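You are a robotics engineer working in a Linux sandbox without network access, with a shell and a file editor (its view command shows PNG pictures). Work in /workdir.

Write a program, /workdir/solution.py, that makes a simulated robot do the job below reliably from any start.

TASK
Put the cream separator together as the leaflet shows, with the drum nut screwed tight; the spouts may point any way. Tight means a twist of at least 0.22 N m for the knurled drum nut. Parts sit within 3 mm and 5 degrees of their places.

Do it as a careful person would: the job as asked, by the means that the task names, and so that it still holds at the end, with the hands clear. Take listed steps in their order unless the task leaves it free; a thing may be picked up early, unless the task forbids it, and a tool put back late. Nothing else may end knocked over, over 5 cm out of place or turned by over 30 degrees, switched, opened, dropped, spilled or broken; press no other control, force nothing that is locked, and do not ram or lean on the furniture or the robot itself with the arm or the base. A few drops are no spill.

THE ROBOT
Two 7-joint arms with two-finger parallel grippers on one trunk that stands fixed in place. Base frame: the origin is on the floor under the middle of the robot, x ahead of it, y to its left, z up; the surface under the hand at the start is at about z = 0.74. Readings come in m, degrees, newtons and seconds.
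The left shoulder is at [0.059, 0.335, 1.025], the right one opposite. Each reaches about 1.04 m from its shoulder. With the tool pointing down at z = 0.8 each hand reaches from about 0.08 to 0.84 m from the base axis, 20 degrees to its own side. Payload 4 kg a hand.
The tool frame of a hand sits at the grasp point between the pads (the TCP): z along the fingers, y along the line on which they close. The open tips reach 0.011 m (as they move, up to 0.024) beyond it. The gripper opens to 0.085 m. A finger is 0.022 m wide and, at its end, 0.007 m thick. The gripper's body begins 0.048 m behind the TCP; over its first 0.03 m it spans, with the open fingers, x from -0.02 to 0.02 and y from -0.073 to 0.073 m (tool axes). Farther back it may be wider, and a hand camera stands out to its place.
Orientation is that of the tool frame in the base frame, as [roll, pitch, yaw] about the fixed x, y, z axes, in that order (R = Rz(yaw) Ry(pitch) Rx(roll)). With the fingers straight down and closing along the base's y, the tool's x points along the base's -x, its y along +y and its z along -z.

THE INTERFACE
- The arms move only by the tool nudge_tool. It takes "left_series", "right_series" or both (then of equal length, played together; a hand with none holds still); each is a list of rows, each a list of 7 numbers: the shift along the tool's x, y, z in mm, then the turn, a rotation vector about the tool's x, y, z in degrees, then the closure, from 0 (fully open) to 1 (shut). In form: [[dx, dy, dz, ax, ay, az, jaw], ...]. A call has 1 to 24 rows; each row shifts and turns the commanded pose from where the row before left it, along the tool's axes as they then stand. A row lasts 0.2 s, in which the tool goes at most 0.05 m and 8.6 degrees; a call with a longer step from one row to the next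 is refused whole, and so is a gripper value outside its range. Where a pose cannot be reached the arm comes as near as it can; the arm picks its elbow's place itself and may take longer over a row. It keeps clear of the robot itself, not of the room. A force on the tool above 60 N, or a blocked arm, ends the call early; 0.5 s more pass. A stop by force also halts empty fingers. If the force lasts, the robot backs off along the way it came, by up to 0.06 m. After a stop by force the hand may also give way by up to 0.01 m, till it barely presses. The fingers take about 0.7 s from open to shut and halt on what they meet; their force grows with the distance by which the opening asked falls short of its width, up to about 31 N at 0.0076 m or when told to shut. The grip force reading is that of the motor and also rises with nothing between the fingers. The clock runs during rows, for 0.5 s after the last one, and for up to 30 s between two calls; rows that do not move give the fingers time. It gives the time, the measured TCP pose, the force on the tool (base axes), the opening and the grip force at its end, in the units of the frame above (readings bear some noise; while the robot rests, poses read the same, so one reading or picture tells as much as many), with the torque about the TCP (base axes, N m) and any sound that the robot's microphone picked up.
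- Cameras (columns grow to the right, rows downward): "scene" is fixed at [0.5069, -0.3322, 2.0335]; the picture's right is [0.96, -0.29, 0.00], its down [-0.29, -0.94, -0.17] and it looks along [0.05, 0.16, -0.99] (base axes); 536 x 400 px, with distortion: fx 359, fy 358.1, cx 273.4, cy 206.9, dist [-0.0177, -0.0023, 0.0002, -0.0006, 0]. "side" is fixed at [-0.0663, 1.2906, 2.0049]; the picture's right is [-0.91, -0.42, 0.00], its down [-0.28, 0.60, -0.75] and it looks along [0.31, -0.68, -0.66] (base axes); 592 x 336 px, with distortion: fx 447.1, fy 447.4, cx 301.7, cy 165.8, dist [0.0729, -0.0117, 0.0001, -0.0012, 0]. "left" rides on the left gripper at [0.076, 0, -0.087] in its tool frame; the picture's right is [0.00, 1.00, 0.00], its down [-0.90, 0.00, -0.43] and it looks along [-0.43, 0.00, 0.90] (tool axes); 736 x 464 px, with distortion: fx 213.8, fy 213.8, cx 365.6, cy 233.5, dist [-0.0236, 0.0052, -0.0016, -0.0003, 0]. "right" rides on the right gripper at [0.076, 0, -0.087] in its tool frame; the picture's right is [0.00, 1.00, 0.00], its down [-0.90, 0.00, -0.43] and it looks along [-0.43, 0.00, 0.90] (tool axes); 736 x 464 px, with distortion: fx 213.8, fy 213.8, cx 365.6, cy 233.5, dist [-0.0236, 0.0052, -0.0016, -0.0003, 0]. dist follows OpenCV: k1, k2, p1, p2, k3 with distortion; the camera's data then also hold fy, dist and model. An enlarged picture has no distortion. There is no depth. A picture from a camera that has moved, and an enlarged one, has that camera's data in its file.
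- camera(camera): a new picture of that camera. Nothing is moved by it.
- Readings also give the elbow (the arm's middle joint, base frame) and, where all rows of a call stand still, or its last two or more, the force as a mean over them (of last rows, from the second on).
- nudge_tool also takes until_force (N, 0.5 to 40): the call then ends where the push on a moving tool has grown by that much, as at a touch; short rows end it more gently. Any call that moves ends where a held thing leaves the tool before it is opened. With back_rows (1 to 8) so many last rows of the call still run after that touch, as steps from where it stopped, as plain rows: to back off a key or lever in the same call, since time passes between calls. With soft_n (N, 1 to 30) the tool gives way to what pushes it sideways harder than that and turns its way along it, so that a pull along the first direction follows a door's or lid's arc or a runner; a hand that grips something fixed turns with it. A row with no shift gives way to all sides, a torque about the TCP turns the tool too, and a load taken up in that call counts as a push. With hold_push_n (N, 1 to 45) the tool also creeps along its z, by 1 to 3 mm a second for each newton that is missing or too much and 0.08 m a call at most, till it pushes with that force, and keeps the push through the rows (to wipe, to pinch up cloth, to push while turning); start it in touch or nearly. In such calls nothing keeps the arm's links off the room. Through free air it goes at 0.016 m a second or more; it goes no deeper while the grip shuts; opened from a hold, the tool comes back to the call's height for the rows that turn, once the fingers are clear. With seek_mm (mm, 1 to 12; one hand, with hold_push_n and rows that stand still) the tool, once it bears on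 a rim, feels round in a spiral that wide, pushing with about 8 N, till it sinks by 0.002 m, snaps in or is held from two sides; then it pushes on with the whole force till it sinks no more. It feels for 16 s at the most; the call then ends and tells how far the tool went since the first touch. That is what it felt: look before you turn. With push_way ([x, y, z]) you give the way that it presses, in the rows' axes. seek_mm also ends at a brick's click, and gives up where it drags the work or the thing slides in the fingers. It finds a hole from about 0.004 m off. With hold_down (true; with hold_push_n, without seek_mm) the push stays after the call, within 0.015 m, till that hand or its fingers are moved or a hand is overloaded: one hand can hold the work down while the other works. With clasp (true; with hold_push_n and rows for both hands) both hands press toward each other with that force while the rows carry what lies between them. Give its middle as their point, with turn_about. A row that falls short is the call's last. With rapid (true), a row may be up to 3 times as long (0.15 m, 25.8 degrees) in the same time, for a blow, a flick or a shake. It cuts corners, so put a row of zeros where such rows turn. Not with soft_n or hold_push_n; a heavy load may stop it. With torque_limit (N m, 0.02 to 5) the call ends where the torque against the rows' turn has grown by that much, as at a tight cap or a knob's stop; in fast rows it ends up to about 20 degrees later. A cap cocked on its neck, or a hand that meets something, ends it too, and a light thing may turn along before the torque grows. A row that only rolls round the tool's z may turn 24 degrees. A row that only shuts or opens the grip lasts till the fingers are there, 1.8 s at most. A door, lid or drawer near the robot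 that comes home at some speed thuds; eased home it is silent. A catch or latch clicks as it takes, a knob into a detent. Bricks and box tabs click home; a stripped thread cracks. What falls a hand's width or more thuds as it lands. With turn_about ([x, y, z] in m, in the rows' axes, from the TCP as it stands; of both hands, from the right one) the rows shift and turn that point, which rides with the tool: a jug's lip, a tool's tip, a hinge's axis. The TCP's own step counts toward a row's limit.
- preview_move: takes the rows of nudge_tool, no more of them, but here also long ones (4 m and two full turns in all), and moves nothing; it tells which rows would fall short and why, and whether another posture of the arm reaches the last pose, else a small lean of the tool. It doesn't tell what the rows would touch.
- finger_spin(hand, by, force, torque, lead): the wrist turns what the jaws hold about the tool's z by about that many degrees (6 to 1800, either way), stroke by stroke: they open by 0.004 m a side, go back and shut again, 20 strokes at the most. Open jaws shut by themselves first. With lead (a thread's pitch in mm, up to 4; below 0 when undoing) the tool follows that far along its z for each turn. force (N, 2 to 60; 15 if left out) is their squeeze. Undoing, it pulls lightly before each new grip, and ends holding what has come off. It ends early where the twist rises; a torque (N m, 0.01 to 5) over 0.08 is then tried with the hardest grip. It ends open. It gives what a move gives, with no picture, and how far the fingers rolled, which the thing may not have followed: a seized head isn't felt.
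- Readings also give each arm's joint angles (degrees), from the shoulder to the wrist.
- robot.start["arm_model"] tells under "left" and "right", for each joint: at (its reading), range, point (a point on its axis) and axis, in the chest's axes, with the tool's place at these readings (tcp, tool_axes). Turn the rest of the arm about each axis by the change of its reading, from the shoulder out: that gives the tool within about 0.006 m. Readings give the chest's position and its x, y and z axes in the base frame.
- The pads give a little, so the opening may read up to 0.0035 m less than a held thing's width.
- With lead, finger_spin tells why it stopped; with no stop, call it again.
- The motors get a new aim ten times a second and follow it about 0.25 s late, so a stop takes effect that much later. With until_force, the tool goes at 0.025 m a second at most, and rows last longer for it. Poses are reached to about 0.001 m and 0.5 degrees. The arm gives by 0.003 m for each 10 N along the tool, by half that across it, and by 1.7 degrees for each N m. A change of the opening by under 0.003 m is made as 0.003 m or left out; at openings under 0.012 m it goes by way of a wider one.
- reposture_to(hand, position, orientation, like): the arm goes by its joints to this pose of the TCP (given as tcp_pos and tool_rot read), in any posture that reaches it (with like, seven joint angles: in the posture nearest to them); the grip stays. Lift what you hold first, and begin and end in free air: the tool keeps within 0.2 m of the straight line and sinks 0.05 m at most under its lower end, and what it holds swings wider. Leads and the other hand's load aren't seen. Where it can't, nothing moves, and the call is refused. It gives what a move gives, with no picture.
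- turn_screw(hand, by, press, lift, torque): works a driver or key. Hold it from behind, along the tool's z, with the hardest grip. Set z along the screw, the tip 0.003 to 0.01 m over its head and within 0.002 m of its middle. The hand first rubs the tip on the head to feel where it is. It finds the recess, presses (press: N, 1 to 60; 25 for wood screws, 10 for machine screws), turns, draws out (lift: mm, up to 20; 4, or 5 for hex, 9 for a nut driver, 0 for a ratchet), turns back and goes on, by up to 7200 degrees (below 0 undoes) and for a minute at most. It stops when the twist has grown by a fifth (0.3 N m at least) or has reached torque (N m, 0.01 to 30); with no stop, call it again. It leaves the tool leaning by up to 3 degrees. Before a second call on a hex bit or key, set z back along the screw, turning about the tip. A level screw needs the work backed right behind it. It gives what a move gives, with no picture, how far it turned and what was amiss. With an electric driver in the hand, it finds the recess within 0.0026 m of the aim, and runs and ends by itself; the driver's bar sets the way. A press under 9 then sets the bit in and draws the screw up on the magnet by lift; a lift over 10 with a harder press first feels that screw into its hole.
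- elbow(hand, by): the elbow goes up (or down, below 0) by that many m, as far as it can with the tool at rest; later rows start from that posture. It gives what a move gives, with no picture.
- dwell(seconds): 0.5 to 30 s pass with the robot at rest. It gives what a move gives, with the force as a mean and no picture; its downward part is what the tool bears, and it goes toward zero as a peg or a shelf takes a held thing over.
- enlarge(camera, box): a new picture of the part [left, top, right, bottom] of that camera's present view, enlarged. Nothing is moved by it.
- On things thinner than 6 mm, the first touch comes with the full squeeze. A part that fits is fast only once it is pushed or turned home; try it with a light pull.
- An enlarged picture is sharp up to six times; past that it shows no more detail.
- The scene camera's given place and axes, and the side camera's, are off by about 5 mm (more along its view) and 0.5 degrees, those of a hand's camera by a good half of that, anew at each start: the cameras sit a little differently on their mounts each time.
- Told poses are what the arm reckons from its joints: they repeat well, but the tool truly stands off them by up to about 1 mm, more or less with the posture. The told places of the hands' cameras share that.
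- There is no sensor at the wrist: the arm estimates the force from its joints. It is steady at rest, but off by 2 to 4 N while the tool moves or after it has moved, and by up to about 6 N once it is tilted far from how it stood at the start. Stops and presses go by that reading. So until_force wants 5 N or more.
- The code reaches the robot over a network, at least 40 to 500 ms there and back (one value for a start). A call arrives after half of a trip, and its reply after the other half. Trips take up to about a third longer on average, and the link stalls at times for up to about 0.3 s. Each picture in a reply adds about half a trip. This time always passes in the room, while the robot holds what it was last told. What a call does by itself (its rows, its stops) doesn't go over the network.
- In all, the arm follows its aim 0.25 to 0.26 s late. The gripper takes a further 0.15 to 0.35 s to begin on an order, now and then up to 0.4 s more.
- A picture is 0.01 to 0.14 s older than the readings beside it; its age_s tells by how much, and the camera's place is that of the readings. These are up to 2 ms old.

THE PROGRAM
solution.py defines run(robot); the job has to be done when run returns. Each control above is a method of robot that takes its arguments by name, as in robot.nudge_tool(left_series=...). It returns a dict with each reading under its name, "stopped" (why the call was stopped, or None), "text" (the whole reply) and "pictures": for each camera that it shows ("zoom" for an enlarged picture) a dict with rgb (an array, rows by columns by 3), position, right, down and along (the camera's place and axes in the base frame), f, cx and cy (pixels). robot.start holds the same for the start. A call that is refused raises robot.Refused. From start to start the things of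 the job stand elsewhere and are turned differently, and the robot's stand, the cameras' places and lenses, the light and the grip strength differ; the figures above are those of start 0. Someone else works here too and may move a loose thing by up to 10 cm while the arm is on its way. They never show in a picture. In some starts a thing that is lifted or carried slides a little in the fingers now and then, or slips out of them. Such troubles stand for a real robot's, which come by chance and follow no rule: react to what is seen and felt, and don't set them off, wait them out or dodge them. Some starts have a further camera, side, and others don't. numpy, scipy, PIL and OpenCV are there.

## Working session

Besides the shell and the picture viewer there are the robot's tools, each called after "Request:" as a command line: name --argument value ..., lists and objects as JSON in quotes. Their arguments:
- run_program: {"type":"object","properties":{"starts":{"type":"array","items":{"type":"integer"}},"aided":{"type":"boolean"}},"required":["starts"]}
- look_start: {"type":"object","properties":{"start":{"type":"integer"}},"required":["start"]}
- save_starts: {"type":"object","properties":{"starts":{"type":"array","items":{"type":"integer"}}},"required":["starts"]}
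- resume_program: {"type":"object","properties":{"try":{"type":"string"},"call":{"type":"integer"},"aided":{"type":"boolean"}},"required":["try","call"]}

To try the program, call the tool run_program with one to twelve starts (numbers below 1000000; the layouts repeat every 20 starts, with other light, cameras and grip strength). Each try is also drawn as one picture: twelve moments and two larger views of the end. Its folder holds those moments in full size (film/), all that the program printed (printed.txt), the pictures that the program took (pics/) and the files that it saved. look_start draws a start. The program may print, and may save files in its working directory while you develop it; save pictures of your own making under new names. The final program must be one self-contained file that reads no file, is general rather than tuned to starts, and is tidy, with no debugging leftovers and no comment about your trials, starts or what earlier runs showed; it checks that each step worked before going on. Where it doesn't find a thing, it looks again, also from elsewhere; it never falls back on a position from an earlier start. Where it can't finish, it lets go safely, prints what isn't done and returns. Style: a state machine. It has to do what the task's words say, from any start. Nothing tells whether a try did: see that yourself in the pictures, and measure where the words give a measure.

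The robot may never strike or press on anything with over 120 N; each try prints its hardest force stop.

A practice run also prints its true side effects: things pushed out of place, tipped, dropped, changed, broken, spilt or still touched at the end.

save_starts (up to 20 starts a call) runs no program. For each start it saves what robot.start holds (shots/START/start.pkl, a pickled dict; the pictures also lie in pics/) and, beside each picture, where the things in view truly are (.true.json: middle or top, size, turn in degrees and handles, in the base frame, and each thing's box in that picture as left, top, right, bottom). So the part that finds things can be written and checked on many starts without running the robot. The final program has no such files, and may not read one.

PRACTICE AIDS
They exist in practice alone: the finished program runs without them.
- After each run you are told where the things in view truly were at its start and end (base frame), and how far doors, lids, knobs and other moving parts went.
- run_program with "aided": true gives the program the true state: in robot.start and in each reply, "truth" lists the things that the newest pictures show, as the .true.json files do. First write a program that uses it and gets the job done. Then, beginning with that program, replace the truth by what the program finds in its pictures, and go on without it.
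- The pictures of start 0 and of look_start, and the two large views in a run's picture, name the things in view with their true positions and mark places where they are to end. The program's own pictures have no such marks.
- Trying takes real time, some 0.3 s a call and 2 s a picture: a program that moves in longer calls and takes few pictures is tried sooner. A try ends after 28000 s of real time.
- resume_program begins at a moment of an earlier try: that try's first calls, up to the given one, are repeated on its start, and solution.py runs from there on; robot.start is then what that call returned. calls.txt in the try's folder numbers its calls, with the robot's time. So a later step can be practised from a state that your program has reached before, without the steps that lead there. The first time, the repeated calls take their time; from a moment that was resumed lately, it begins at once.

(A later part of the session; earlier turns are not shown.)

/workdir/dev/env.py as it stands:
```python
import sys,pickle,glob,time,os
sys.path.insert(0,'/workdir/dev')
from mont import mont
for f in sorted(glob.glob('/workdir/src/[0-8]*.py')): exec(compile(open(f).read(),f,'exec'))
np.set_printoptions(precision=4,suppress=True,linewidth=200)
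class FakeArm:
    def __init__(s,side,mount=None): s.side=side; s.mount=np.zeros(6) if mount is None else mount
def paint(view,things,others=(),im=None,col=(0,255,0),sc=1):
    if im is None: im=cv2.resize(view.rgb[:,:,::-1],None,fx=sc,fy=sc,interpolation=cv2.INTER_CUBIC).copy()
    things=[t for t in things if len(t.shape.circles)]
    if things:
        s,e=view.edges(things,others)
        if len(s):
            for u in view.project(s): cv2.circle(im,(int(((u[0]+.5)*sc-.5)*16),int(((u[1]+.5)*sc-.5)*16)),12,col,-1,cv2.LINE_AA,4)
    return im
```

```bash
cd /workdir && cat src/40_plan.py
```

```text
# ---------------------------------------------------------------- planning

class Terrain:
    """The heights of what stands on the table, and the walls behind it and to its right."""
    CELL = 2 * MM
    CORNER = np.array([-0.1, -1.1])

    def __init__(self, things, walls):
        self.heights, self.grown = np.full((750, 1000), TABLE, np.float32), {}
        for thing in things:
            cloud = thing.to_base(thing.shape.cloud)
            np.maximum.at(self.heights, self.cells(cloud), np.float32(cloud[:, 2]))
        self.walls = walls

    def cells(self, points):
        cells = np.int32((points[..., :2] - self.CORNER) / self.CELL)
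        return np.clip(cells[..., 0], 0, 749), np.clip(cells[..., 1], 0, 999)

    def lack(self, points, beside, below):
        """By how much each set of points must rise to keep these margins, given in mm."""
        if beside not in self.grown:
            size = 2 * round(beside * MM / self.CELL) + 1
            self.grown[beside] = cv2.dilate(self.heights, cv2.getStructuringElement(cv2.MORPH_ELLIPSE, (size, size)))
        return (self.grown[beside][self.cells(points)] + below * MM - points[..., 2]).max(axis=-1)

    def walled(self, points):
        return ((points[..., 0] > self.walls[0]) | (points[..., 1] < self.walls[1])).any(axis=-1)


def posed(points, places, axes):
    return places[..., None, :] + points @ np.swapaxes(axes, -1, -2)


def burden(arm, terrain, places, axes, openings, headroom, drop=0.0):
    """How awkward tool poses are (infinitely so if impossible), and by how much they must rise.

    The pads are at the first opening and the rest at the second. The arm has to reach
    `headroom` higher as well, and a pose may rise by `drop` to come clear.
    """
    ease = np.minimum(arm.ease(places, axes), arm.ease(places + headroom * UP, axes))
    cost, rise, near = np.full(len(places), np.inf), np.zeros(len(places)), ease > 0
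    if near.any():
        pads = posed(hand_points(openings[0])[0], places[near], axes[near])
        body = posed(hand_points(openings[1])[1], places[near], axes[near])
        lack = np.maximum(np.maximum(terrain.lack(pads, 2, 1), terrain.lack(body, 4, 3)), 0)
        tight = 0.4 * (terrain.lack(pads, 8, 1) > lack + MM) + 0.8 * (terrain.lack(body, 14, 9) > lack)
        roll = arm.posture(places[near], axes[near])[3]
        value = tight + 40 * lack + 3 * (1 - np.minimum(ease[near], 1)) ** 2 + (roll / 130) ** 2
        cost[near] = np.where((lack > drop + 0.3 * MM) | terrain.walled(body), np.inf, value)
        rise[near] = lack
    return cost, rise


class Grip:
    """How a shape is taken. All arguments are in mm.

    The pads close to `width` on the point at `height`, which is on the axis or else on the wall
    at radius `rim`. They reach up to `depth` past that point but stay above `floor`, and open
    by `gap` to come and go. The part may be let go up to `drop` over its seat. From `entry`
    over its seat on, it has to be lined up exactly. A soft part is pressed in by `squeeze` only.
    On the seat the hand must be free to turn by `sweep` degrees to both sides.
    """

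    def __init__(self, width, height, floor, depth, gap, entry, rim=0, drop=0, squeeze=99, sweep=0):
        self.width, self.height, self.floor, self.depth, self.entry, self.rim, self.drop = (
            np.array([width, height, floor, depth, entry, rim, drop]) * MM)
        self.opening = min((width + gap) * MM, FULL_OPENING)
        self.closed, self.sweep = max(width - squeeze, 0) * MM, sweep
        self.loose = min(self.opening, self.width + 10 * MM)

    def fits(self, reading):
        """Whether an opening reads as it does on the part; the pads give a little."""
        return max(self.width - 4.5 * MM, self.width / 2) < reading < self.width + 2.5 * MM

    def loads(self, shape):
        """The ways to hold the upright shape: its pose in the tool frame, and the tool's lean."""
        for lean in (0, 10, 20, 30, 40, 50, 58, -10, -20):
            axes, angle = attitude(0, lean), np.radians(abs(lean))
            depth = min(self.depth, (self.height - self.floor - 0.011 * np.sin(angle)) / np.cos(angle))
            if depth < 2.5 * MM:
                continue
            for side in (-1, 1) if self.rim else (0,):
                place = (self.height * UP + side * self.rim * axes[:, 1]
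                         + (depth - tip_reach(self.width)) * axes[:, 2])
                yield Thing(shape, np.zeros(3)).seen_from(place, axes), lean


GRIPS = {
    DRUM_BASE: Grip(16, height=62, floor=40, depth=16, gap=24, entry=9, sweep=45),
    DISTRIBUTOR: Grip(23, height=38, floor=20, depth=15, gap=20, entry=83),
    DISC: Grip(57, height=0.5, floor=-11, depth=6, gap=16, entry=42, drop=30),
    PARTING_CONE: Grip(34, height=23, floor=14, depth=7, gap=18, entry=26, squeeze=2),
    HOOD: Grip(75, height=33, floor=18, depth=8, gap=10, entry=18),
    NUT: Grip(33.5, height=12, floor=3, depth=10, gap=18, entry=14, sweep=45),
    SKIM_SPOUT: Grip(4.5, height=29, floor=19, depth=8, gap=8.5, entry=7, rim=62.5),
    CREAM_SPOUT: Grip(4.5, height=28, floor=13, depth=12, gap=9.5, entry=7, rim=62),
    CHAMBER: Grip(4.5, height=61, floor=42, depth=14, gap=14, entry=7, rim=62),
    FLOAT: Grip(52, height=14, floor=4, depth=8, gap=16, entry=6, drop=4),
    BOWL: Grip(4.5, height=89, floor=66, depth=16, gap=20, entry=7, rim=98),
    TAP: Grip(42, height=112.4, floor=0, depth=0, gap=18, entry=18),
}
STEM_GRIPS = [Grip(8.4, height, floor=0, depth=0, gap=14, entry=0) for height in (55, 68, 80)]
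HEADINGS = np.arange(-180.0, 180.0, 5.0)


class Move:
    """A way to bring a part to its seat, or to a `spot` on the table.

    `load` is the part's pose in the tool frame, and `put` the tool's axes at the end.
    """

    def __init__(self, cost, arm, grip, load, put, spot=None):
        self.cost, self.arm, self.grip = cost, arm, grip
        self.load, self.put, self.spot = load, put, spot


def holding(thing, load):
    """The tool's pose at which a load is where a thing is."""
    axes = thing.axes @ load.axes.T
    return thing.place - axes @ load.place, axes


def seat_burden(arm, load, axes, goal, terrain, top):
    grip = GRIPS[load.shape]
    return burden(arm, terrain, goal - axes @ load.place, axes, (grip.width + 4 * MM, grip.loose),
                  top + 0.015 - goal[2], grip.drop)[0]


def upright_moves(arm, part, goal, terrains, top):
    """The best move for each way of holding an upright part."""
    grip = GRIPS[part.shape]
    for load, lean in grip.loads(part.shape):
        axes = attitude(HEADINGS, lean)
        places = part.place - axes @ load.place
        take = burden(arm, terrains[0], places, axes, (grip.opening,) * 2, 0.08)[0]
        if np.isinf(take).all():
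            continue
        put, span = seat_burden(arm, load, axes, goal, terrains[1], top), grip.sweep // 5
        put = np.max([np.roll(put, k) for k in range(-span, span + 1)], axis=0)
        total = take[:, None] + put + abs(wrap(HEADINGS[:, None] - HEADINGS)) / 400
        first, second = np.unravel_index(total.argmin(), total.shape)
        yield Move(total[first, second] + abs(lean) / 50 + 0.3 * (lean < 0), arm, grip,
                   part.seen_from(places[first], axes[first]), axes[second])


def tap_load(grip, heading, lean):
    """The lying tap in a tool that has it between the pads; heading 0 is toward the tip."""
    tap, axes, slant = lying_tap((0, 0), 0), attitude(heading, lean), np.sin(np.radians(lean))
    tips = tap.to_base(grip.height * UP) + 0.0105 * slant * level(heading)
    tips[2] = TABLE + 2 * MM + 0.011 * abs(slant)
    return tap.seen_from(tips - tip_reach(grip.width) * axes[:, 2], axes)


def tap_moves(arms, tap, goal, terrain, top):
    """Moves that stand the tap in its socket, or else first lay it down where that can be done."""
    middles = np.mgrid[0.42:0.74:0.04, -0.5:0.5:0.04].reshape(2, -1).T
    spots = [lying_tap(middle, heading) for middle in middles for heading in range(-120, 121, 15)]
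    lack = terrain.lack(np.array([spot.to_base(TAP.probe) for spot in spots]), 30, 0)
    taps = [tap] + [spot for spot, rise in zip(spots, lack) if rise < 2 * MM]
    places, turns = np.array([t.place for t in taps]), np.array([t.axes for t in taps])

    def costs(arm, grip, load, which=slice(None)):
        axes = turns[which] @ load.axes.T
        return burden(arm, terrain, places[which] - axes @ load.place, axes, (grip.opening,) * 2, 0.06)[0]

    onward, grip = np.full(len(taps), np.inf), GRIPS[TAP]
    for arm, lean in product(arms, (45, 50, 55)):
        load, axes = tap_load(grip, 0, lean), attitude(HEADINGS, lean - 93)
        put = seat_burden(arm, load, axes, goal, terrain, top)
        total = costs(arm, grip, load) + put.min()
        onward = np.minimum(onward, total)
        yield Move(total[0], arm, grip, load, axes[put.argmin()])
    onward += np.linalg.norm(places - tap.place, axis=1)
    good = 1 + np.argsort(onward[1:])[:300]
    for arm, grip, heading, lean in product(arms, STEM_GRIPS, (0, 180), range(-24, 49, 12)):
        load = tap_load(grip, heading, lean)
        take = costs(arm, grip, load, [0])[0]
        if len(good) and np.isfinite(take):
            total = take + costs(arm, grip, load, good) + onward[good] + abs(lean) / 50
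            spot = taps[good[total.argmin()]]
            yield Move(total.min() + 2, arm, grip, load, holding(spot, load)[1], spot)


def route(arm, terrain, place, axes):
    """Waypoints from the tool to over a pose, along the lowest arch that clears everything."""
    poses = [(arm.place, arm.axes), *arm.line((arm.place, arm.axes), (place, axes), 0.04, 7.5)]
    points = np.vstack([*hand_points(arm.opening), *hand_points(arm.width)])
    if arm.load:
        points = np.vstack([points, arm.load.to_base(arm.load.shape.probe)])
    places, turns = np.array([p for p, _ in poses]), np.array([a for _, a in poses])
    between = (places[1:] + places[:-1]) / 2
    need = places[:, 2] + terrain.lack(posed(points, places, turns), 16, 14)
    middle = between[:, 2] + np.maximum(terrain.lack(posed(points, between, turns[1:]), 16, 14),
                                        terrain.lack(posed(points, between, turns[:-1]), 16, 14))
    steps = np.max([need[:-1], need[1:], middle], axis=0)
    need = np.max([np.r_[steps, 0], np.r_[0, steps], places[:, 2]], axis=0)
    places[:, 2] = np.minimum(np.maximum.accumulate(need), np.maximum.accumulate(need[::-1])[::-1])
    return list(zip(places, turns))
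```

```bash
cd /workdir && cat src/50_job.py; cat dev/hooks.py dev/build.py dev/show.py
```

```text
# ---------------------------------------------------------------- the job

# Camera place, heading and lean of each view of the table.
SURVEY = {
    "left": [(0.5, 0.25, 1.21, 0, 0), (0.62, 0.2, 1.21, 0, 25), (0.5, 0.22, 1.08, -70, 5),
             (0.46, 0.28, 1.08, 60, 5)],
    "right": [(0.5, -0.52, 1.21, 0, 0), (0.62, -0.52, 1.21, 0, 25), (0.62, -0.15, 1.21, 0, 25),
              (0.5, -0.15, 1.21, 0, 0), (0.52, -0.2, 1.12, 75, 5), (0.52, -0.3, 1.12, -60, 5)],
}
PITCH, TIGHT = 2 * MM, 0.32


class State(Enum):
    SURVEY = auto()
    CHOOSE = auto()
    TAKE = auto()
    CARRY = auto()
    LAY = auto()
    FIT = auto()
    CHECK = auto()
    SEARCH = auto()
    FINISH = auto()
    END = auto()


def camera_pose(x, y, z, heading, lean):
    axes = attitude(heading, lean)
    return np.array([x, y, z]) - axes @ CAMERA_PLACE, axes


def surroundings(things, margin=0.008):
    """Points round the visible edges of things, for a picture that takes them all in."""
    points = np.vstack([thing.to_base(thing.shape.probe) for thing in things])
    return np.vstack([points + offset for offset in margin * level(np.arange(0.0, 360.0, 90.0))])


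class Job:
    """The state machine: each state is a method that returns the next state."""

    def __init__(self, robot):
        self.robot, self.readings = robot, dict(robot.start)
        self.arms = [Arm(robot, self.readings, side) for side in HANDS]
        self.stack, self.loose, self.fixed = [], [], []
        self.walls = None
        self.part = self.move = None
        self.failures = 0

    def run(self, state=State.SURVEY):
        while state is not State.END:
            try:
                state = getattr(self, state.name.lower())()
            except (Trouble, self.robot.Refused) as trouble:
                state = self.recover(trouble)

    # ---- what is known of the table

    def things(self, without=()):
        return [t for t in (*self.stack, *self.loose, *self.fixed) if t not in without]

    def terrain(self, without=()):
        return Terrain(self.things(without), self.walls)

    def near(self, thing, without=()):
        """The things that may hide a part of this one."""
        return [t for t in self.things([thing, *without]) if apart(t, thing) < 0.22 and len(t.shape.circles)]

    def seat(self):
        """Where the foot of the next part belongs: on the axis of the part that guides it."""
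        shape, height = STEPS[len(self.stack)]
        guide = self.stack[-1]
        if shape in (DISC, PARTING_CONE):
            guide = self.stack[ORDER.index(DISTRIBUTOR)]
        elif shape in (HOOD, NUT):
            guide = self.stack[ORDER.index(DRUM_BASE)]
        elif shape is SKIM_SPOUT:
            guide = self.stack[0]
        elif shape is BOWL:
            guide = self.stack[ORDER.index(CHAMBER)]
        return np.array([*guide.place[:2], TABLE + height * MM])

    def stack_top(self):
        return max(thing.place[2] + thing.shape.height for thing in self.stack)

    def shift_stack(self, shift):
        for thing in self.stack:
            thing.place[:2] += shift[:2]

    # ---- moving

    def rest_pose(self, arm):
        return np.array([0.33, 0.5 * arm.outward, 1.13]), attitude(30 * arm.outward, 0)

    def travel(self, arm, place, axes, step=0.045):
        """Takes the tool over a pose by a clear way; it ends as low as is clear of everything."""
        waypoints = route(arm, self.terrain(), place, axes)
        stopped = arm.move(*waypoints, step=step)
        if stopped:
            raise Trouble(f"the {arm.side} arm was stopped on its way: {stopped}")
        if abs(arm.swivel()) > 35:
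            arm.call("elbow", hand=arm.side, by=0.2)
        distance, angle = arm.miss(*waypoints[-1])
        if distance > 0.004 or angle > 2:
            arm.move(waypoints[-1], step=step)
            distance, angle = arm.miss(*waypoints[-1])
        if distance > 0.006 or angle > 3:
            raise Trouble(f"the {arm.side} arm fell short")

    def park(self, arm):
        if arm.miss(*self.rest_pose(arm))[0] > 0.05:
            self.travel(arm, *self.rest_pose(arm))

    def make_room_for(self, arm):
        for other in self.arms:
            if other is not arm:
                self.park(other)

    def feel_down(self, arm, place, axes, force=8.0, slow=0.012):
        """Lines the tool up over a pose and lowers it there; tells whether a touch ended that."""
        height = arm.place[2] - place[2]
        lined = (place + max(height - 0.002, 0) * UP, axes)
        close = (place + np.clip(height - 0.002, 0, slow) * UP, axes)
        poses = [*arm.line((arm.place, arm.axes), lined, 0.003, 1.0), *arm.line(lined, close, 0.02),
                 *arm.line(close, (place, axes), 0.002)]
        return arm.play(arm.rows(poses), until_force=force) is not None

    def rise(self, arm, height, step=0.02):
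        stopped = arm.move((arm.place + height * UP, arm.axes), step=step)
        if stopped:
            raise Trouble(f"the {arm.side} hand was stopped as it rose: {stopped}")

    # ---- states

    def survey(self):
        """Looks the table over, finds all things, and learns how the hand cameras sit."""
        left, right = self.arms
        right.repose(*self.rest_pose(right))
        left.repose(*camera_pose(*SURVEY["left"][0]))
        plans = []
        for arm in self.arms:
            for pose in SURVEY[arm.side]:
                arm.move(camera_pose(*pose))
                plans.append(Plan(arm.look()))
            arm.wood = wood_tint([plan for plan in plans if plan.view.arm is arm])
            if arm is left:
                arm.move(self.rest_pose(arm))
        shapes = [shape for shape in dict.fromkeys([*ORDER, STAND]) if shape is not TAP]
        groups = sort_out([seen for plan in plans for shape in shapes for seen in sight_round_things(
            plan, shape, [PEG_SHELF if shape in (DISC, PARTING_CONE) else 0.0])])
        for arm in self.arms:
            calibrate(arm, groups)
        groups += sort_out([seen for plan in plans for seen in sight_taps(plan.view)])
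        for group in groups:
            self.enter(group)
        self.fixed += drying_board([thing for thing in self.loose if thing.shape in (DISC, PARTING_CONE)])
        leaflet = next(filter(None, (sight_leaflet(plan.view) for plan in plans[1:])), None)
        if leaflet:
            self.fixed.append(leaflet)
        cloud = np.vstack([thing.to_base(thing.shape.probe) for thing in self.things()])
        self.walls = (cloud[:, 0].max() + 0.02, cloud[:, 1].min() - 0.05)
        return State.CHOOSE

    def enter(self, group):
        """Notes the thing of a group of sightings."""
        seen, shape = group[0], group[0].thing.shape
        thing = seen.thing
        if shape is not TAP:
            start = Thing(shape, [*thing.place[:2], seen.height])
            thing = Sighting(seen.view, [start], [], spread(4, 4)).thing
        if shape in (SKIM_SPOUT, CREAM_SPOUT):
            thing = max((with_nozzle_found(s.view, s.thing) for s in group), key=lambda pair: pair[1])[0]
            thing.place = np.array([*thing.place[:2], seen.height])
        {MOTOR: self.stack, STAND: self.fixed}.get(shape, self.loose).append(thing)

    def choose(self):
        """Picks the next part, and the hand and the grip for it."""
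        if len(self.stack) == len(STEPS):
            return State.FINISH
        shape = ORDER[len(self.stack)]
        parts = [thing for thing in self.loose if thing.shape is shape]
        if not parts:
            return State.SEARCH
        for part in sorted(parts, key=lambda part: apart(part, self.stack[0])):
            self.part, self.move = part, self.best_move(part)
            if self.move:
                return State.TAKE
        raise Trouble(f"no hand can bring the {shape.name} to its place")

    def best_move(self, part):
        around = self.things([part])
        nozzles = [Thing(NOZZLES[part.shape], part.place, part.axes)] if part.shape in NOZZLES else []
        terrains = Terrain(around + nozzles, self.walls), Terrain(around, self.walls)
        if part.shape is TAP:
            moves = list(tap_moves(self.arms, part, self.seat(), terrains[1], self.seat()[2] + 0.11))
        else:
            moves = [move for arm in self.arms
                     for move in upright_moves(arm, part, self.seat(), terrains, self.stack_top())]
        for move in moves:
            move.cost += 0.4 * (move.arm.miss(*self.rest_pose(move.arm))[0] < 0.05)
        best = min(moves, key=lambda move: move.cost, default=None)
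        return best if best and np.isfinite(best.cost) else None

    def see_part(self, arm, doubt):
        """Measures the part where it rests, to within `doubt` mm; tells whether it is there."""
        part, view = self.part, arm.look(surroundings([self.part]))
        doubt = spread(doubt, doubt, 0.5, about_z=doubt * (part.shape is TAP))
        seen = Sighting(view, [part], self.near(part), doubt, part.middle)
        if seen.support < 0.62 or seen.count < 30:
            return False
        part.place[:2], part.axes = seen.thing.place[:2], seen.thing.axes
        return True

    def take(self):
        """Goes to the part, measures it on the way down, and grips it."""
        arm, part, load, grip = self.move.arm, self.part, self.move.load, self.move.grip
        self.make_room_for(arm)
        arm.opening = grip.opening
        place, axes = holding(part, load)
        self.travel(arm, place + 0.03 * UP, axes)
        if not self.see_part(arm, 4):
            self.loose.remove(part)
            return State.SEARCH
        if self.feel_down(arm, *holding(part, load), slow=0.0):
            raise Trouble(f"the fingers met something on their way to the {part.shape.name}")
        if not self.see_part(arm, 2):
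            raise Trouble(f"the {part.shape.name} is not between the fingers")
        place, axes = holding(part, load)
        if abs((place - arm.place) @ axes[:, 1]) > 0.7 * MM or arm.miss(place, axes)[0] > 1.5 * MM:
            arm.move((place, axes))
        arm.grip(grip.closed)
        if not grip.fits(arm.width):
            raise Trouble(f"the grip on the {part.shape.name} reads {arm.width:.4f} m")
        arm.load = part.seen_from(arm.place, arm.axes)
        self.loose.remove(part)
        return State.CARRY

    def seated_pose(self, arm, axes):
        """The tool's pose, turned about as `axes`, at which the load stands upright on its seat."""
        axes = swing(axes @ arm.load.axes[:, 2], UP) @ axes
        return self.seat() - axes @ arm.load.place, axes

    def carry(self):
        """Lifts the part and brings it over the separator."""
        arm = self.move.arm
        self.rise(arm, 0.012, step=0.004)
        if self.move.spot:
            self.travel(arm, *holding(self.move.spot, arm.load), step=0.03)
            return State.LAY
        place, axes = self.seated_pose(arm, self.move.put)
        if self.part.shape is BOWL:
            # Over its seat the bowl hides the separator, so that is measured from beside it.
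            aside = np.array([*self.seat()[:2], place[2]])
            if arm.ease(aside + 0.03 * UP, axes) > 0:
                self.travel(arm, aside, axes, step=0.03)
                self.measure(arm, 1.5)
                place, axes = self.seated_pose(arm, self.move.put)
        self.travel(arm, place, axes, step=0.03)
        return State.FIT

    def lay(self):
        """Lays the part down on its spot."""
        arm = self.move.arm
        place, axes = holding(self.move.spot, arm.load)
        self.feel_down(arm, place - MM * UP, axes)
        arm.load = None
        arm.grip(self.move.grip.opening)
        self.loose.append(self.move.spot)
        self.rise(arm, 0.035)
        return State.CHOOSE

    def measure(self, arm, doubt):
        """Measures the load in the fingers and the separator under it, in one picture."""
        held, grip = arm.held, self.move.grip
        if not grip.fits(arm.width):
            raise Trouble(f"the {held.shape.name} has left the fingers")
        rim = max(self.stack, key=lambda thing: (thing.shape.radius > 0.06, thing.place[2]))
        top = ring(rim.shape.circles[0, 0] + 0.005, rim.shape.height, 24)[0]
        if held.shape is TAP:
            top = ring(0.03, 0.02, 12)[0]
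        view = arm.look(np.vstack([surroundings([held], 0.005), rim.to_base(top)]))
        pads = arm.place + (tip_reach(arm.width) - 0.008) * arm.axes[:, 2]
        load = Sighting(view, [held], self.stack, doubt * spread(2, 1, 2, 2, 3, 2), pads, arm.axes)
        if load.support < 0.5:
            raise Trouble(f"the {held.shape.name} is not seen in the fingers")
        arm.load = load.thing.seen_from(arm.place, arm.axes)
        stack = Sighting(view, self.stack, [load.thing], doubt * spread(2.5, 2.5, 0.5))
        if stack.shown > 25:
            if stack.support < 0.5:
                raise Trouble("the separator is not where it was")
            self.shift_stack(stack.thing.place - self.stack[0].place)

    def fit(self):
        """Lines the part up, lowers it onto its seat by touch, and lets it go."""
        arm, grip = self.move.arm, self.move.grip
        self.measure(arm, 1.5)
        place, axes = self.seated_pose(arm, arm.axes)
        entry = place + (grip.entry + 0.004) * UP
        entry[2] = min(entry[2], arm.place[2] - 0.003)
        if self.feel_down(arm, entry, axes, slow=0.0):
            raise Trouble(f"the {self.part.shape.name} met something over its seat")
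        self.measure(arm, 0.7)
        place, axes = self.seated_pose(arm, arm.axes)
        if grip.drop:
            _, rise = burden(arm, self.terrain(), place[None], axes[None], (grip.width + 4 * MM, grip.loose), 0)
            self.feel_down(arm, place + rise[0] * UP, axes, slow=0.0)
        else:
            self.feel_down(arm, place - 0.005 * UP, axes, slow=0.016)
            if self.part.shape is DRUM_BASE:
                self.find_square(arm, place[2])
            elif self.part.shape is NUT:
                self.screw(arm)
            if arm.place[2] - place[2] > 0.0025:
                raise Trouble(f"the {self.part.shape.name} sticks {arm.place[2] - place[2]:.4f} m over its seat")
        self.part = Thing(self.part.shape, self.seat(), arm.held.axes)
        arm.load = None
        arm.grip(grip.loose)
        return State.CHECK

    def turned(self, arm, angle):
        """The tool's pose after a turn about the separator's axis."""
        rotation, centre = turn(angle * UP), self.seat()
        return centre + rotation @ (arm.place - centre), rotation @ arm.axes

    def find_square(self, arm, seated):
        """Turns the drum base, by steps, till its socket drops over the square drive."""
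        for angle in (15, 15, 15, -60, -15, -15, 7.5, 15, 15, 15, 15, 15):
            if arm.place[2] - seated < 0.0025:
                return
            place, axes = self.turned(arm, angle)
            arm.move((arm.place + 0.003 * UP, arm.axes), (place + 0.003 * UP, axes))
            place, axes = self.seated_pose(arm, axes)
            self.feel_down(arm, place - 0.005 * UP, axes, slow=0.02)

    def screw(self, arm):
        """Runs the nut down stroke by stroke, and tightens it."""
        grip, load, nut = GRIPS[NUT], arm.load, arm.held
        upright, nut.axes = self.seated_pose(arm, arm.axes)[1], np.eye(3)
        arm.load, seat = None, self.seat()[2]

        def poses(angles, heights):
            axes = turn(angles[:, None] * UP) @ upright
            feet = self.seat() + np.maximum(heights - seat, 0)[..., None] * UP
            return feet - axes @ load.place, axes

        def turn_to(end, pitch=0.0, push=0.0, **options):
            start = wrap(tool_heading(arm.axes) - tool_heading(upright))
            angles = np.linspace(start, end, int(abs(end - start) / 7.8) + 2)[1:]
            heights = nut.place[2] - push + pitch * (angles - start) / 360
            stopped = arm.play(arm.rows(zip(*poses(angles, heights))), **options)
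            nut.place[2] += pitch * (wrap(tool_heading(arm.axes) - tool_heading(upright)) - start) / 360
            nut.place[2] = max(nut.place[2], seat)
            return stopped

        angles = np.arange(-90.0, 91.0, 5.0)
        barred = angles[np.isinf(burden(arm, self.terrain(), *poses(angles, np.array(seat)),
                                        (grip.loose,) * 2, 0.02, 0.002)[0])]
        last = min(barred[barred < 0].max(initial=-95) + 10, -30)
        first = last + max((barred[barred > 0].min(initial=95) - 10 - last) // 30 * 30, 60)
        stopped = turn_to(last, PITCH, MM, torque_limit=0.3)
        for _ in range(int(3600 / (first - last))):
            arm.grip(grip.loose)
            seen = Sighting(arm.look(surroundings([nut], 0.012)), [nut], self.stack, spread(1, 1, 1.5))
            if seen.support < 0.5 or apart(seen.thing, self.stack[ORDER.index(DRUM_BASE)]) > 0.003:
                raise Trouble("the drum nut is not on the spindle")
            stalled = seen.thing.place[2] - nut.place[2] > 0.25 * MM or nut.place[2] <= seat
            nut.place = seen.thing.place
            note("nut", (nut.place - self.seat()) / MM, stopped, stalled)
            turn_to(first)
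            idle = arm.read("torque")[2]
            arm.grip(grip.closed)
            if (stopped or stalled) and nut.place[2] < seat + 1.2 * MM:
                twists = []
                for angle in first - np.arange(2.0, 44.0, 2.0):
                    turn_to(angle)
                    twists.append(arm.read("torque")[2] - idle)
                    if sum(twist > TIGHT for twist in twists) >= 2:
                        note("twists", np.array(twists))
                        arm.load = load
                        return
            stopped = turn_to(last, PITCH, MM * (nut.place[2] > seat + 0.01), torque_limit=0.3)
        raise Trouble("the drum nut does not come tight")

    def check(self):
        """Lifts the hand clear and looks whether the part sits as it should."""
        arm, part = self.move.arm, self.part
        self.rise(arm, 0.035)
        view = arm.look(surroundings([part], 0.04))
        below = Sighting(view, self.stack, [part], spread(1.5, 1.5, 0.5))
        if below.support > 0.5 and below.count > 25:
            self.shift_stack(below.thing.place - self.stack[0].place)
        part.place = self.seat()
        seen = Sighting(view, [part], self.stack, spread(1.5, 1.5, 3, 2, 2), part.place + part.shape.height * UP / 2)
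        error = seen.thing.place - part.place
        note(f"check {part.shape.name}: {error / MM} tilt {seen.thing.tilt:.1f} support {seen.support:.2f}")
        if seen.support < 0.5:
            raise Trouble(f"the {part.shape.name} is not seen on its seat")
        part.place[:2] = seen.thing.to_base(part.shape.height * UP)[:2]
        part.axes = swing(part.axes[:, 2], UP) @ part.axes
        self.stack.append(part)
        self.failures = 0
        return State.CHOOSE

    def search(self):
        raise Trouble("no search yet")

    def finish(self):
        for arm in self.arms:
            self.park(arm)
        return State.END

    def recover(self, trouble):
        note("TROUBLE", trouble)
        return State.END


def run(robot):
    Job(robot).run()


# ======== development hooks ========
import pickle, time, traceback, base64, copy
np.set_printoptions(precision=2, suppress=True, linewidth=200)
_F = open("out.txt", "w"); _J = {}; _LOG = []; _N = [0]
def note(*a):
    j = _J.get("job")
    print("%6.1f #%d" % (j.readings["t"] if j else 0, _J.get("calls", 0)), *a, file=_F); _F.flush()
_print = print
class _Spy:
    def __init__(s, r): s.r = r; s.start = r.start; s.Refused = r.Refused
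    def __getattr__(s, n):
        f = getattr(s.r, n)
        def g(**k):
            try: out = f(**k)
            except s.r.Refused as e:
                note("   REFUSED", n, e); raise
            _J["calls"] = _J.get("calls", 0) + 1
            if n not in ("enlarge", "camera", "dwell"):
                h = k.get("hand") or ("left" if "left_series" in k else "right")
                rows = k.get(h + "_series", [])
                snd = [l for l in out["text"].split("\n") if "sound" in l.lower() or "heard" in l.lower()]
                print("%6.1f #%d     . %s %s n=%d %s p=%s f=%s tq=%s w=%.1f j=%s %s %s" % (out["t"], _J["calls"], n, h[0], len(rows), {a: b for a, b in k.items() if "series" not in a and a not in ("hand", "position", "orientation")} or "",
                      np.array(out[h + "_tcp_pos"]) * 1000, np.array(out[h + "_wrist_force"]), np.array(out[h + "_torque"]), out[h + "_grip_width"] * 1000,
                      np.round(out[h + "_joint angles"]).astype(int), out["stopped"] or "", snd or ""), file=_F)
                if n in ("finger_spin",): print(out["text"][-500:], file=_F)
            return out
        return g
def _pack(t): return (t.shape.name, t.place.copy(), t.axes.copy())
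_SH = {s.name: s for s in [*ORDER, STAND, PEG, LEAFLET]}
_SH["rack"] = PEG
def _unpack(p): return Thing(_SH[p[0]], p[1], p[2])
_look = Arm.look
def _look2(self, points=None):
    v = _look(self, points); _N[0] += 1; v.number = _J["calls"]; _J["view"] = v; v.drawn = None
    _LOG.append(dict(call=v.number, side=self.side, told=(v.told_place, v.told_axes, v.focal, v.centre), mount=self.mount.copy(), tool=(self.place, self.axes, self.width), seen=[]))
    v.log = _LOG[-1]
    return v
Arm.look = _look2
_init = Sighting.__init__
def _init2(self, view, things, others, doubt, pivot=None, frame=np.eye(3)):
    _init(self, view, things, others, doubt, pivot, frame)
    if _J.get("state") in ("SURVEY", "SEARCH") or _J.get("quiet"): return
    view.log["seen"].append(dict(state=_J.get("state"), before=[_pack(t) for t in things], after=[_pack(t) for t in self.things], others=[_pack(t) for t in others], support=self.support, doubt=doubt, pivot=pivot, frame=frame))
    note("   see", things[-1].shape.name, len(things), "sup %.2f n %d" % (self.support, self.count), self.total * [1e3, 1e3, 1e3, 1, 1, 1])
Sighting.__init__ = _init2
def _snap(j):
    return dict(stack=[_pack(t) for t in j.stack], loose=[_pack(t) for t in j.loose], fixed=[_pack(t) for t in j.fixed], walls=j.walls, calls=_J.get("calls", 0),
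                arms=[(a.mount, a.wood, a.opening, a.load and _pack(a.load)) for a in j.arms], part=j.part and _pack(j.part), part_index=j.loose.index(j.part) if j.part in j.loose else None,
                move=j.move and (j.arms.index(j.move.arm), _pack(j.move.load), j.move.put, j.move.spot and _pack(j.move.spot), j.move.grip.__dict__),
                start={k: j.robot.start[k] for k in ("arm_model", "chest position")}, lens=[{k: a.lens[k] for k in ("f", "cx", "cy")} for a in j.arms])
_SNAPS = []
def _wrap(name):
    f = getattr(Job, name.lower())
    def g(self):
        _J["state"] = name; _SNAPS.append((name, _snap(self)))
        extra = ""
        if name == "TAKE":
            m = self.move; m.take = holding(self.part, m.load)[1]
            extra = "%s at %s %s cost %.2f lean %.0f take %.0f put %.0f" % (self.part.shape.name, self.part.place * 1000, m.arm.side, m.cost, np.degrees(np.arcsin(m.take[2, 0])), wrap(tool_heading(m.take)), wrap(tool_heading(m.put))) + (" spot %s" % (m.spot.place * 1000) if m.spot else "")
        note("==", name, len(self.stack), extra)
        if STOP and STOP(self, name): return State.END
        t = time.process_time(); out = f(self)
        if name in ("SURVEY", "SEARCH"):
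            note("mounts", [a.mount * [1e3, 1e3, 1e3, 1, 1, 1] for a in self.arms], "walls", self.walls, "cpu %.1f" % (time.process_time() - t))
            note("; ".join("%s %s" % (t.shape.name, np.round(t.place * 1000).astype(int)) for t in self.things() if t.shape is not PEG))
        return out
    setattr(Job, name.lower(), g)
STOP = None; RESUME = None
#EXTRA
for _s in State:
    if _s is not State.END: _wrap(_s.name)
def run(robot):
    state = State.SURVEY
    if RESUME:
        name, d = pickle.loads(base64.b64decode(RESUME)); state = State[name]; _J["calls"] = d["calls"]
        start = dict(robot.start); start.update(d["start"])
        if "left_tcp_pos" not in start: start.update(robot.dwell(seconds=0.5)); _J["calls"] += 1
        start["pictures"] = {h: dict(l, rgb=np.zeros((464, 736, 3), np.uint8)) for h, l in zip(HANDS, d["lens"])}
        spy = _Spy(robot); spy.start = start; j = Job(spy)
        j.stack, j.loose, j.fixed = ([_unpack(p) for p in d[k]] for k in ("stack", "loose", "fixed")); j.walls = d["walls"]
        for a, (m, w, o, l) in zip(j.arms, d["arms"]): a.mount, a.wood, a.opening, a.load = m, w, o, l and _unpack(l)
        j.part = j.loose[d["part_index"]] if d["part_index"] is not None else d["part"] and _unpack(d["part"])
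        if d["move"] and len(d["move"]) > 4:
            m = d["move"]; g = Grip(1, 1, 1, 1, 1, 1); g.__dict__.update(m[4])
            j.move = Move(0, j.arms[m[0]], g if m[3] else GRIPS[_SH[m[1][0]]], _unpack(m[1]), m[2], m[3] and _unpack(m[3]))
        pegs = [t for t in j.fixed if t.shape is PEG]; j.fixed = [t for t in j.fixed if t not in pegs] + drying_board(pegs)
    else:
        j = Job(_Spy(robot))
    _J["job"] = j
    try: j.run(state)
    except Exception: note(traceback.format_exc()); _print("CRASH")
    pickle.dump(dict(views=_LOG, snaps=_SNAPS), open("log.pkl", "wb"))
    _print("stack", len(j.stack))
"""build.py [final] [resume=RUNDIR:CALL] [stop=EXPR] [extra=FILE]"""
import sys,glob,pickle,base64
src=''.join(open(f).read() for f in sorted(glob.glob('/workdir/src/[0-8]*.py')))
opt=dict(a.split('=',1) if '=' in a else (a,1) for a in sys.argv[1:])
if 'final' not in opt:
    h=open('/workdir/dev/hooks.py').read(); ex=''
    if 'stop' in opt: ex+='STOP = lambda j, name: %s\n'%opt['stop']
    if 'resume' in opt:
        d,c=opt['resume'].split(':'); S=pickle.load(open(d+'/log.pkl','rb'))['snaps']
        sn=[s for s in S if s[1]['calls']==int(c)][0]; print('resume in',sn[0],len(sn[1]['stack']))
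        ex+='RESUME = %r\n'%base64.b64encode(pickle.dumps(sn))
    if 'extra' in opt: ex+=open(opt['extra']).read()
    src+=h.replace('#EXTRA',ex)
compile(src,'solution.py','exec'); open('/workdir/solution.py','w').write(src); print(len(src.split('\n')),'lines')
"""show.py RUN call [call...] : pictures with the fitted edges"""
exec(open('/workdir/dev/env.py').read())
SH={s.name:s for s in [*ORDER,STAND,PEG,LEAFLET]}
SH["rack"]=PEG
def unpack(p): return Thing(SH[p[0]],p[1],p[2])
def load_view(run,L):
    fs=sorted(glob.glob(f'{run}/pics/*_zoom.png'),key=lambda f:int(os.path.basename(f).split('_')[0])) 
    first=min(v['call'] for v in LOG[run]['views']); 
    idx=[v['call'] for v in LOG[run]['views']].index(L['call'])
    f=fs[idx+len(fs)-len(LOG[run]['views'])]
    rgb=cv2.imread(f)[:,:,::-1].copy(); p,a,fo,c=L['told']
    pic=dict(rgb=rgb,position=p,right=a[0],down=a[1],along=a[2],f=fo,cx=c[0],cy=c[1])
    tp,ta,w=L['tool']; pads,front,_=hand_boxes(w)
    return View(pic,FakeArm(L['side'],L['mount']),[tp+box_points(lo-MM,hi+MM,1.0)@ta.T for lo,hi in (*pads,*front)])
class _Logs(dict):
    def __missing__(s,run): s[run]=pickle.load(open(run+'/log.pkl','rb')); return s[run]
LOG=_Logs()
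def get(run,call): 
    L=[v for v in LOG[run]['views'] if v['call']==call][0]; return L,load_view(run,L)
if __file__.endswith('show.py'):
    run=sys.argv[1]; ims=[]
    for c in sys.argv[2:]:
        raw=c.endswith('r'); L,v=get(run,int(c.rstrip('r'))); im=paint(v,[])
        if not raw:
            for k,s in enumerate(L['seen']):
                paint(v,[unpack(p) for p in s['after']],[unpack(p) for p in s['others']],im,[(0,255,0),(0,0,255),(255,0,255),(0,255,255)][k%4])
        cv2.putText(im,c,(5,20),0,0.7,(0,0,255),2); ims.append(im)
    while len(ims)>1 and len(ims)%2: ims.append(ims[0]*0)
    out=np.vstack([np.hstack(ims[i:i+2]) for i in range(0,len(ims),2)])
    cv2.imwrite('/workdir/dev/o.png',out)
```

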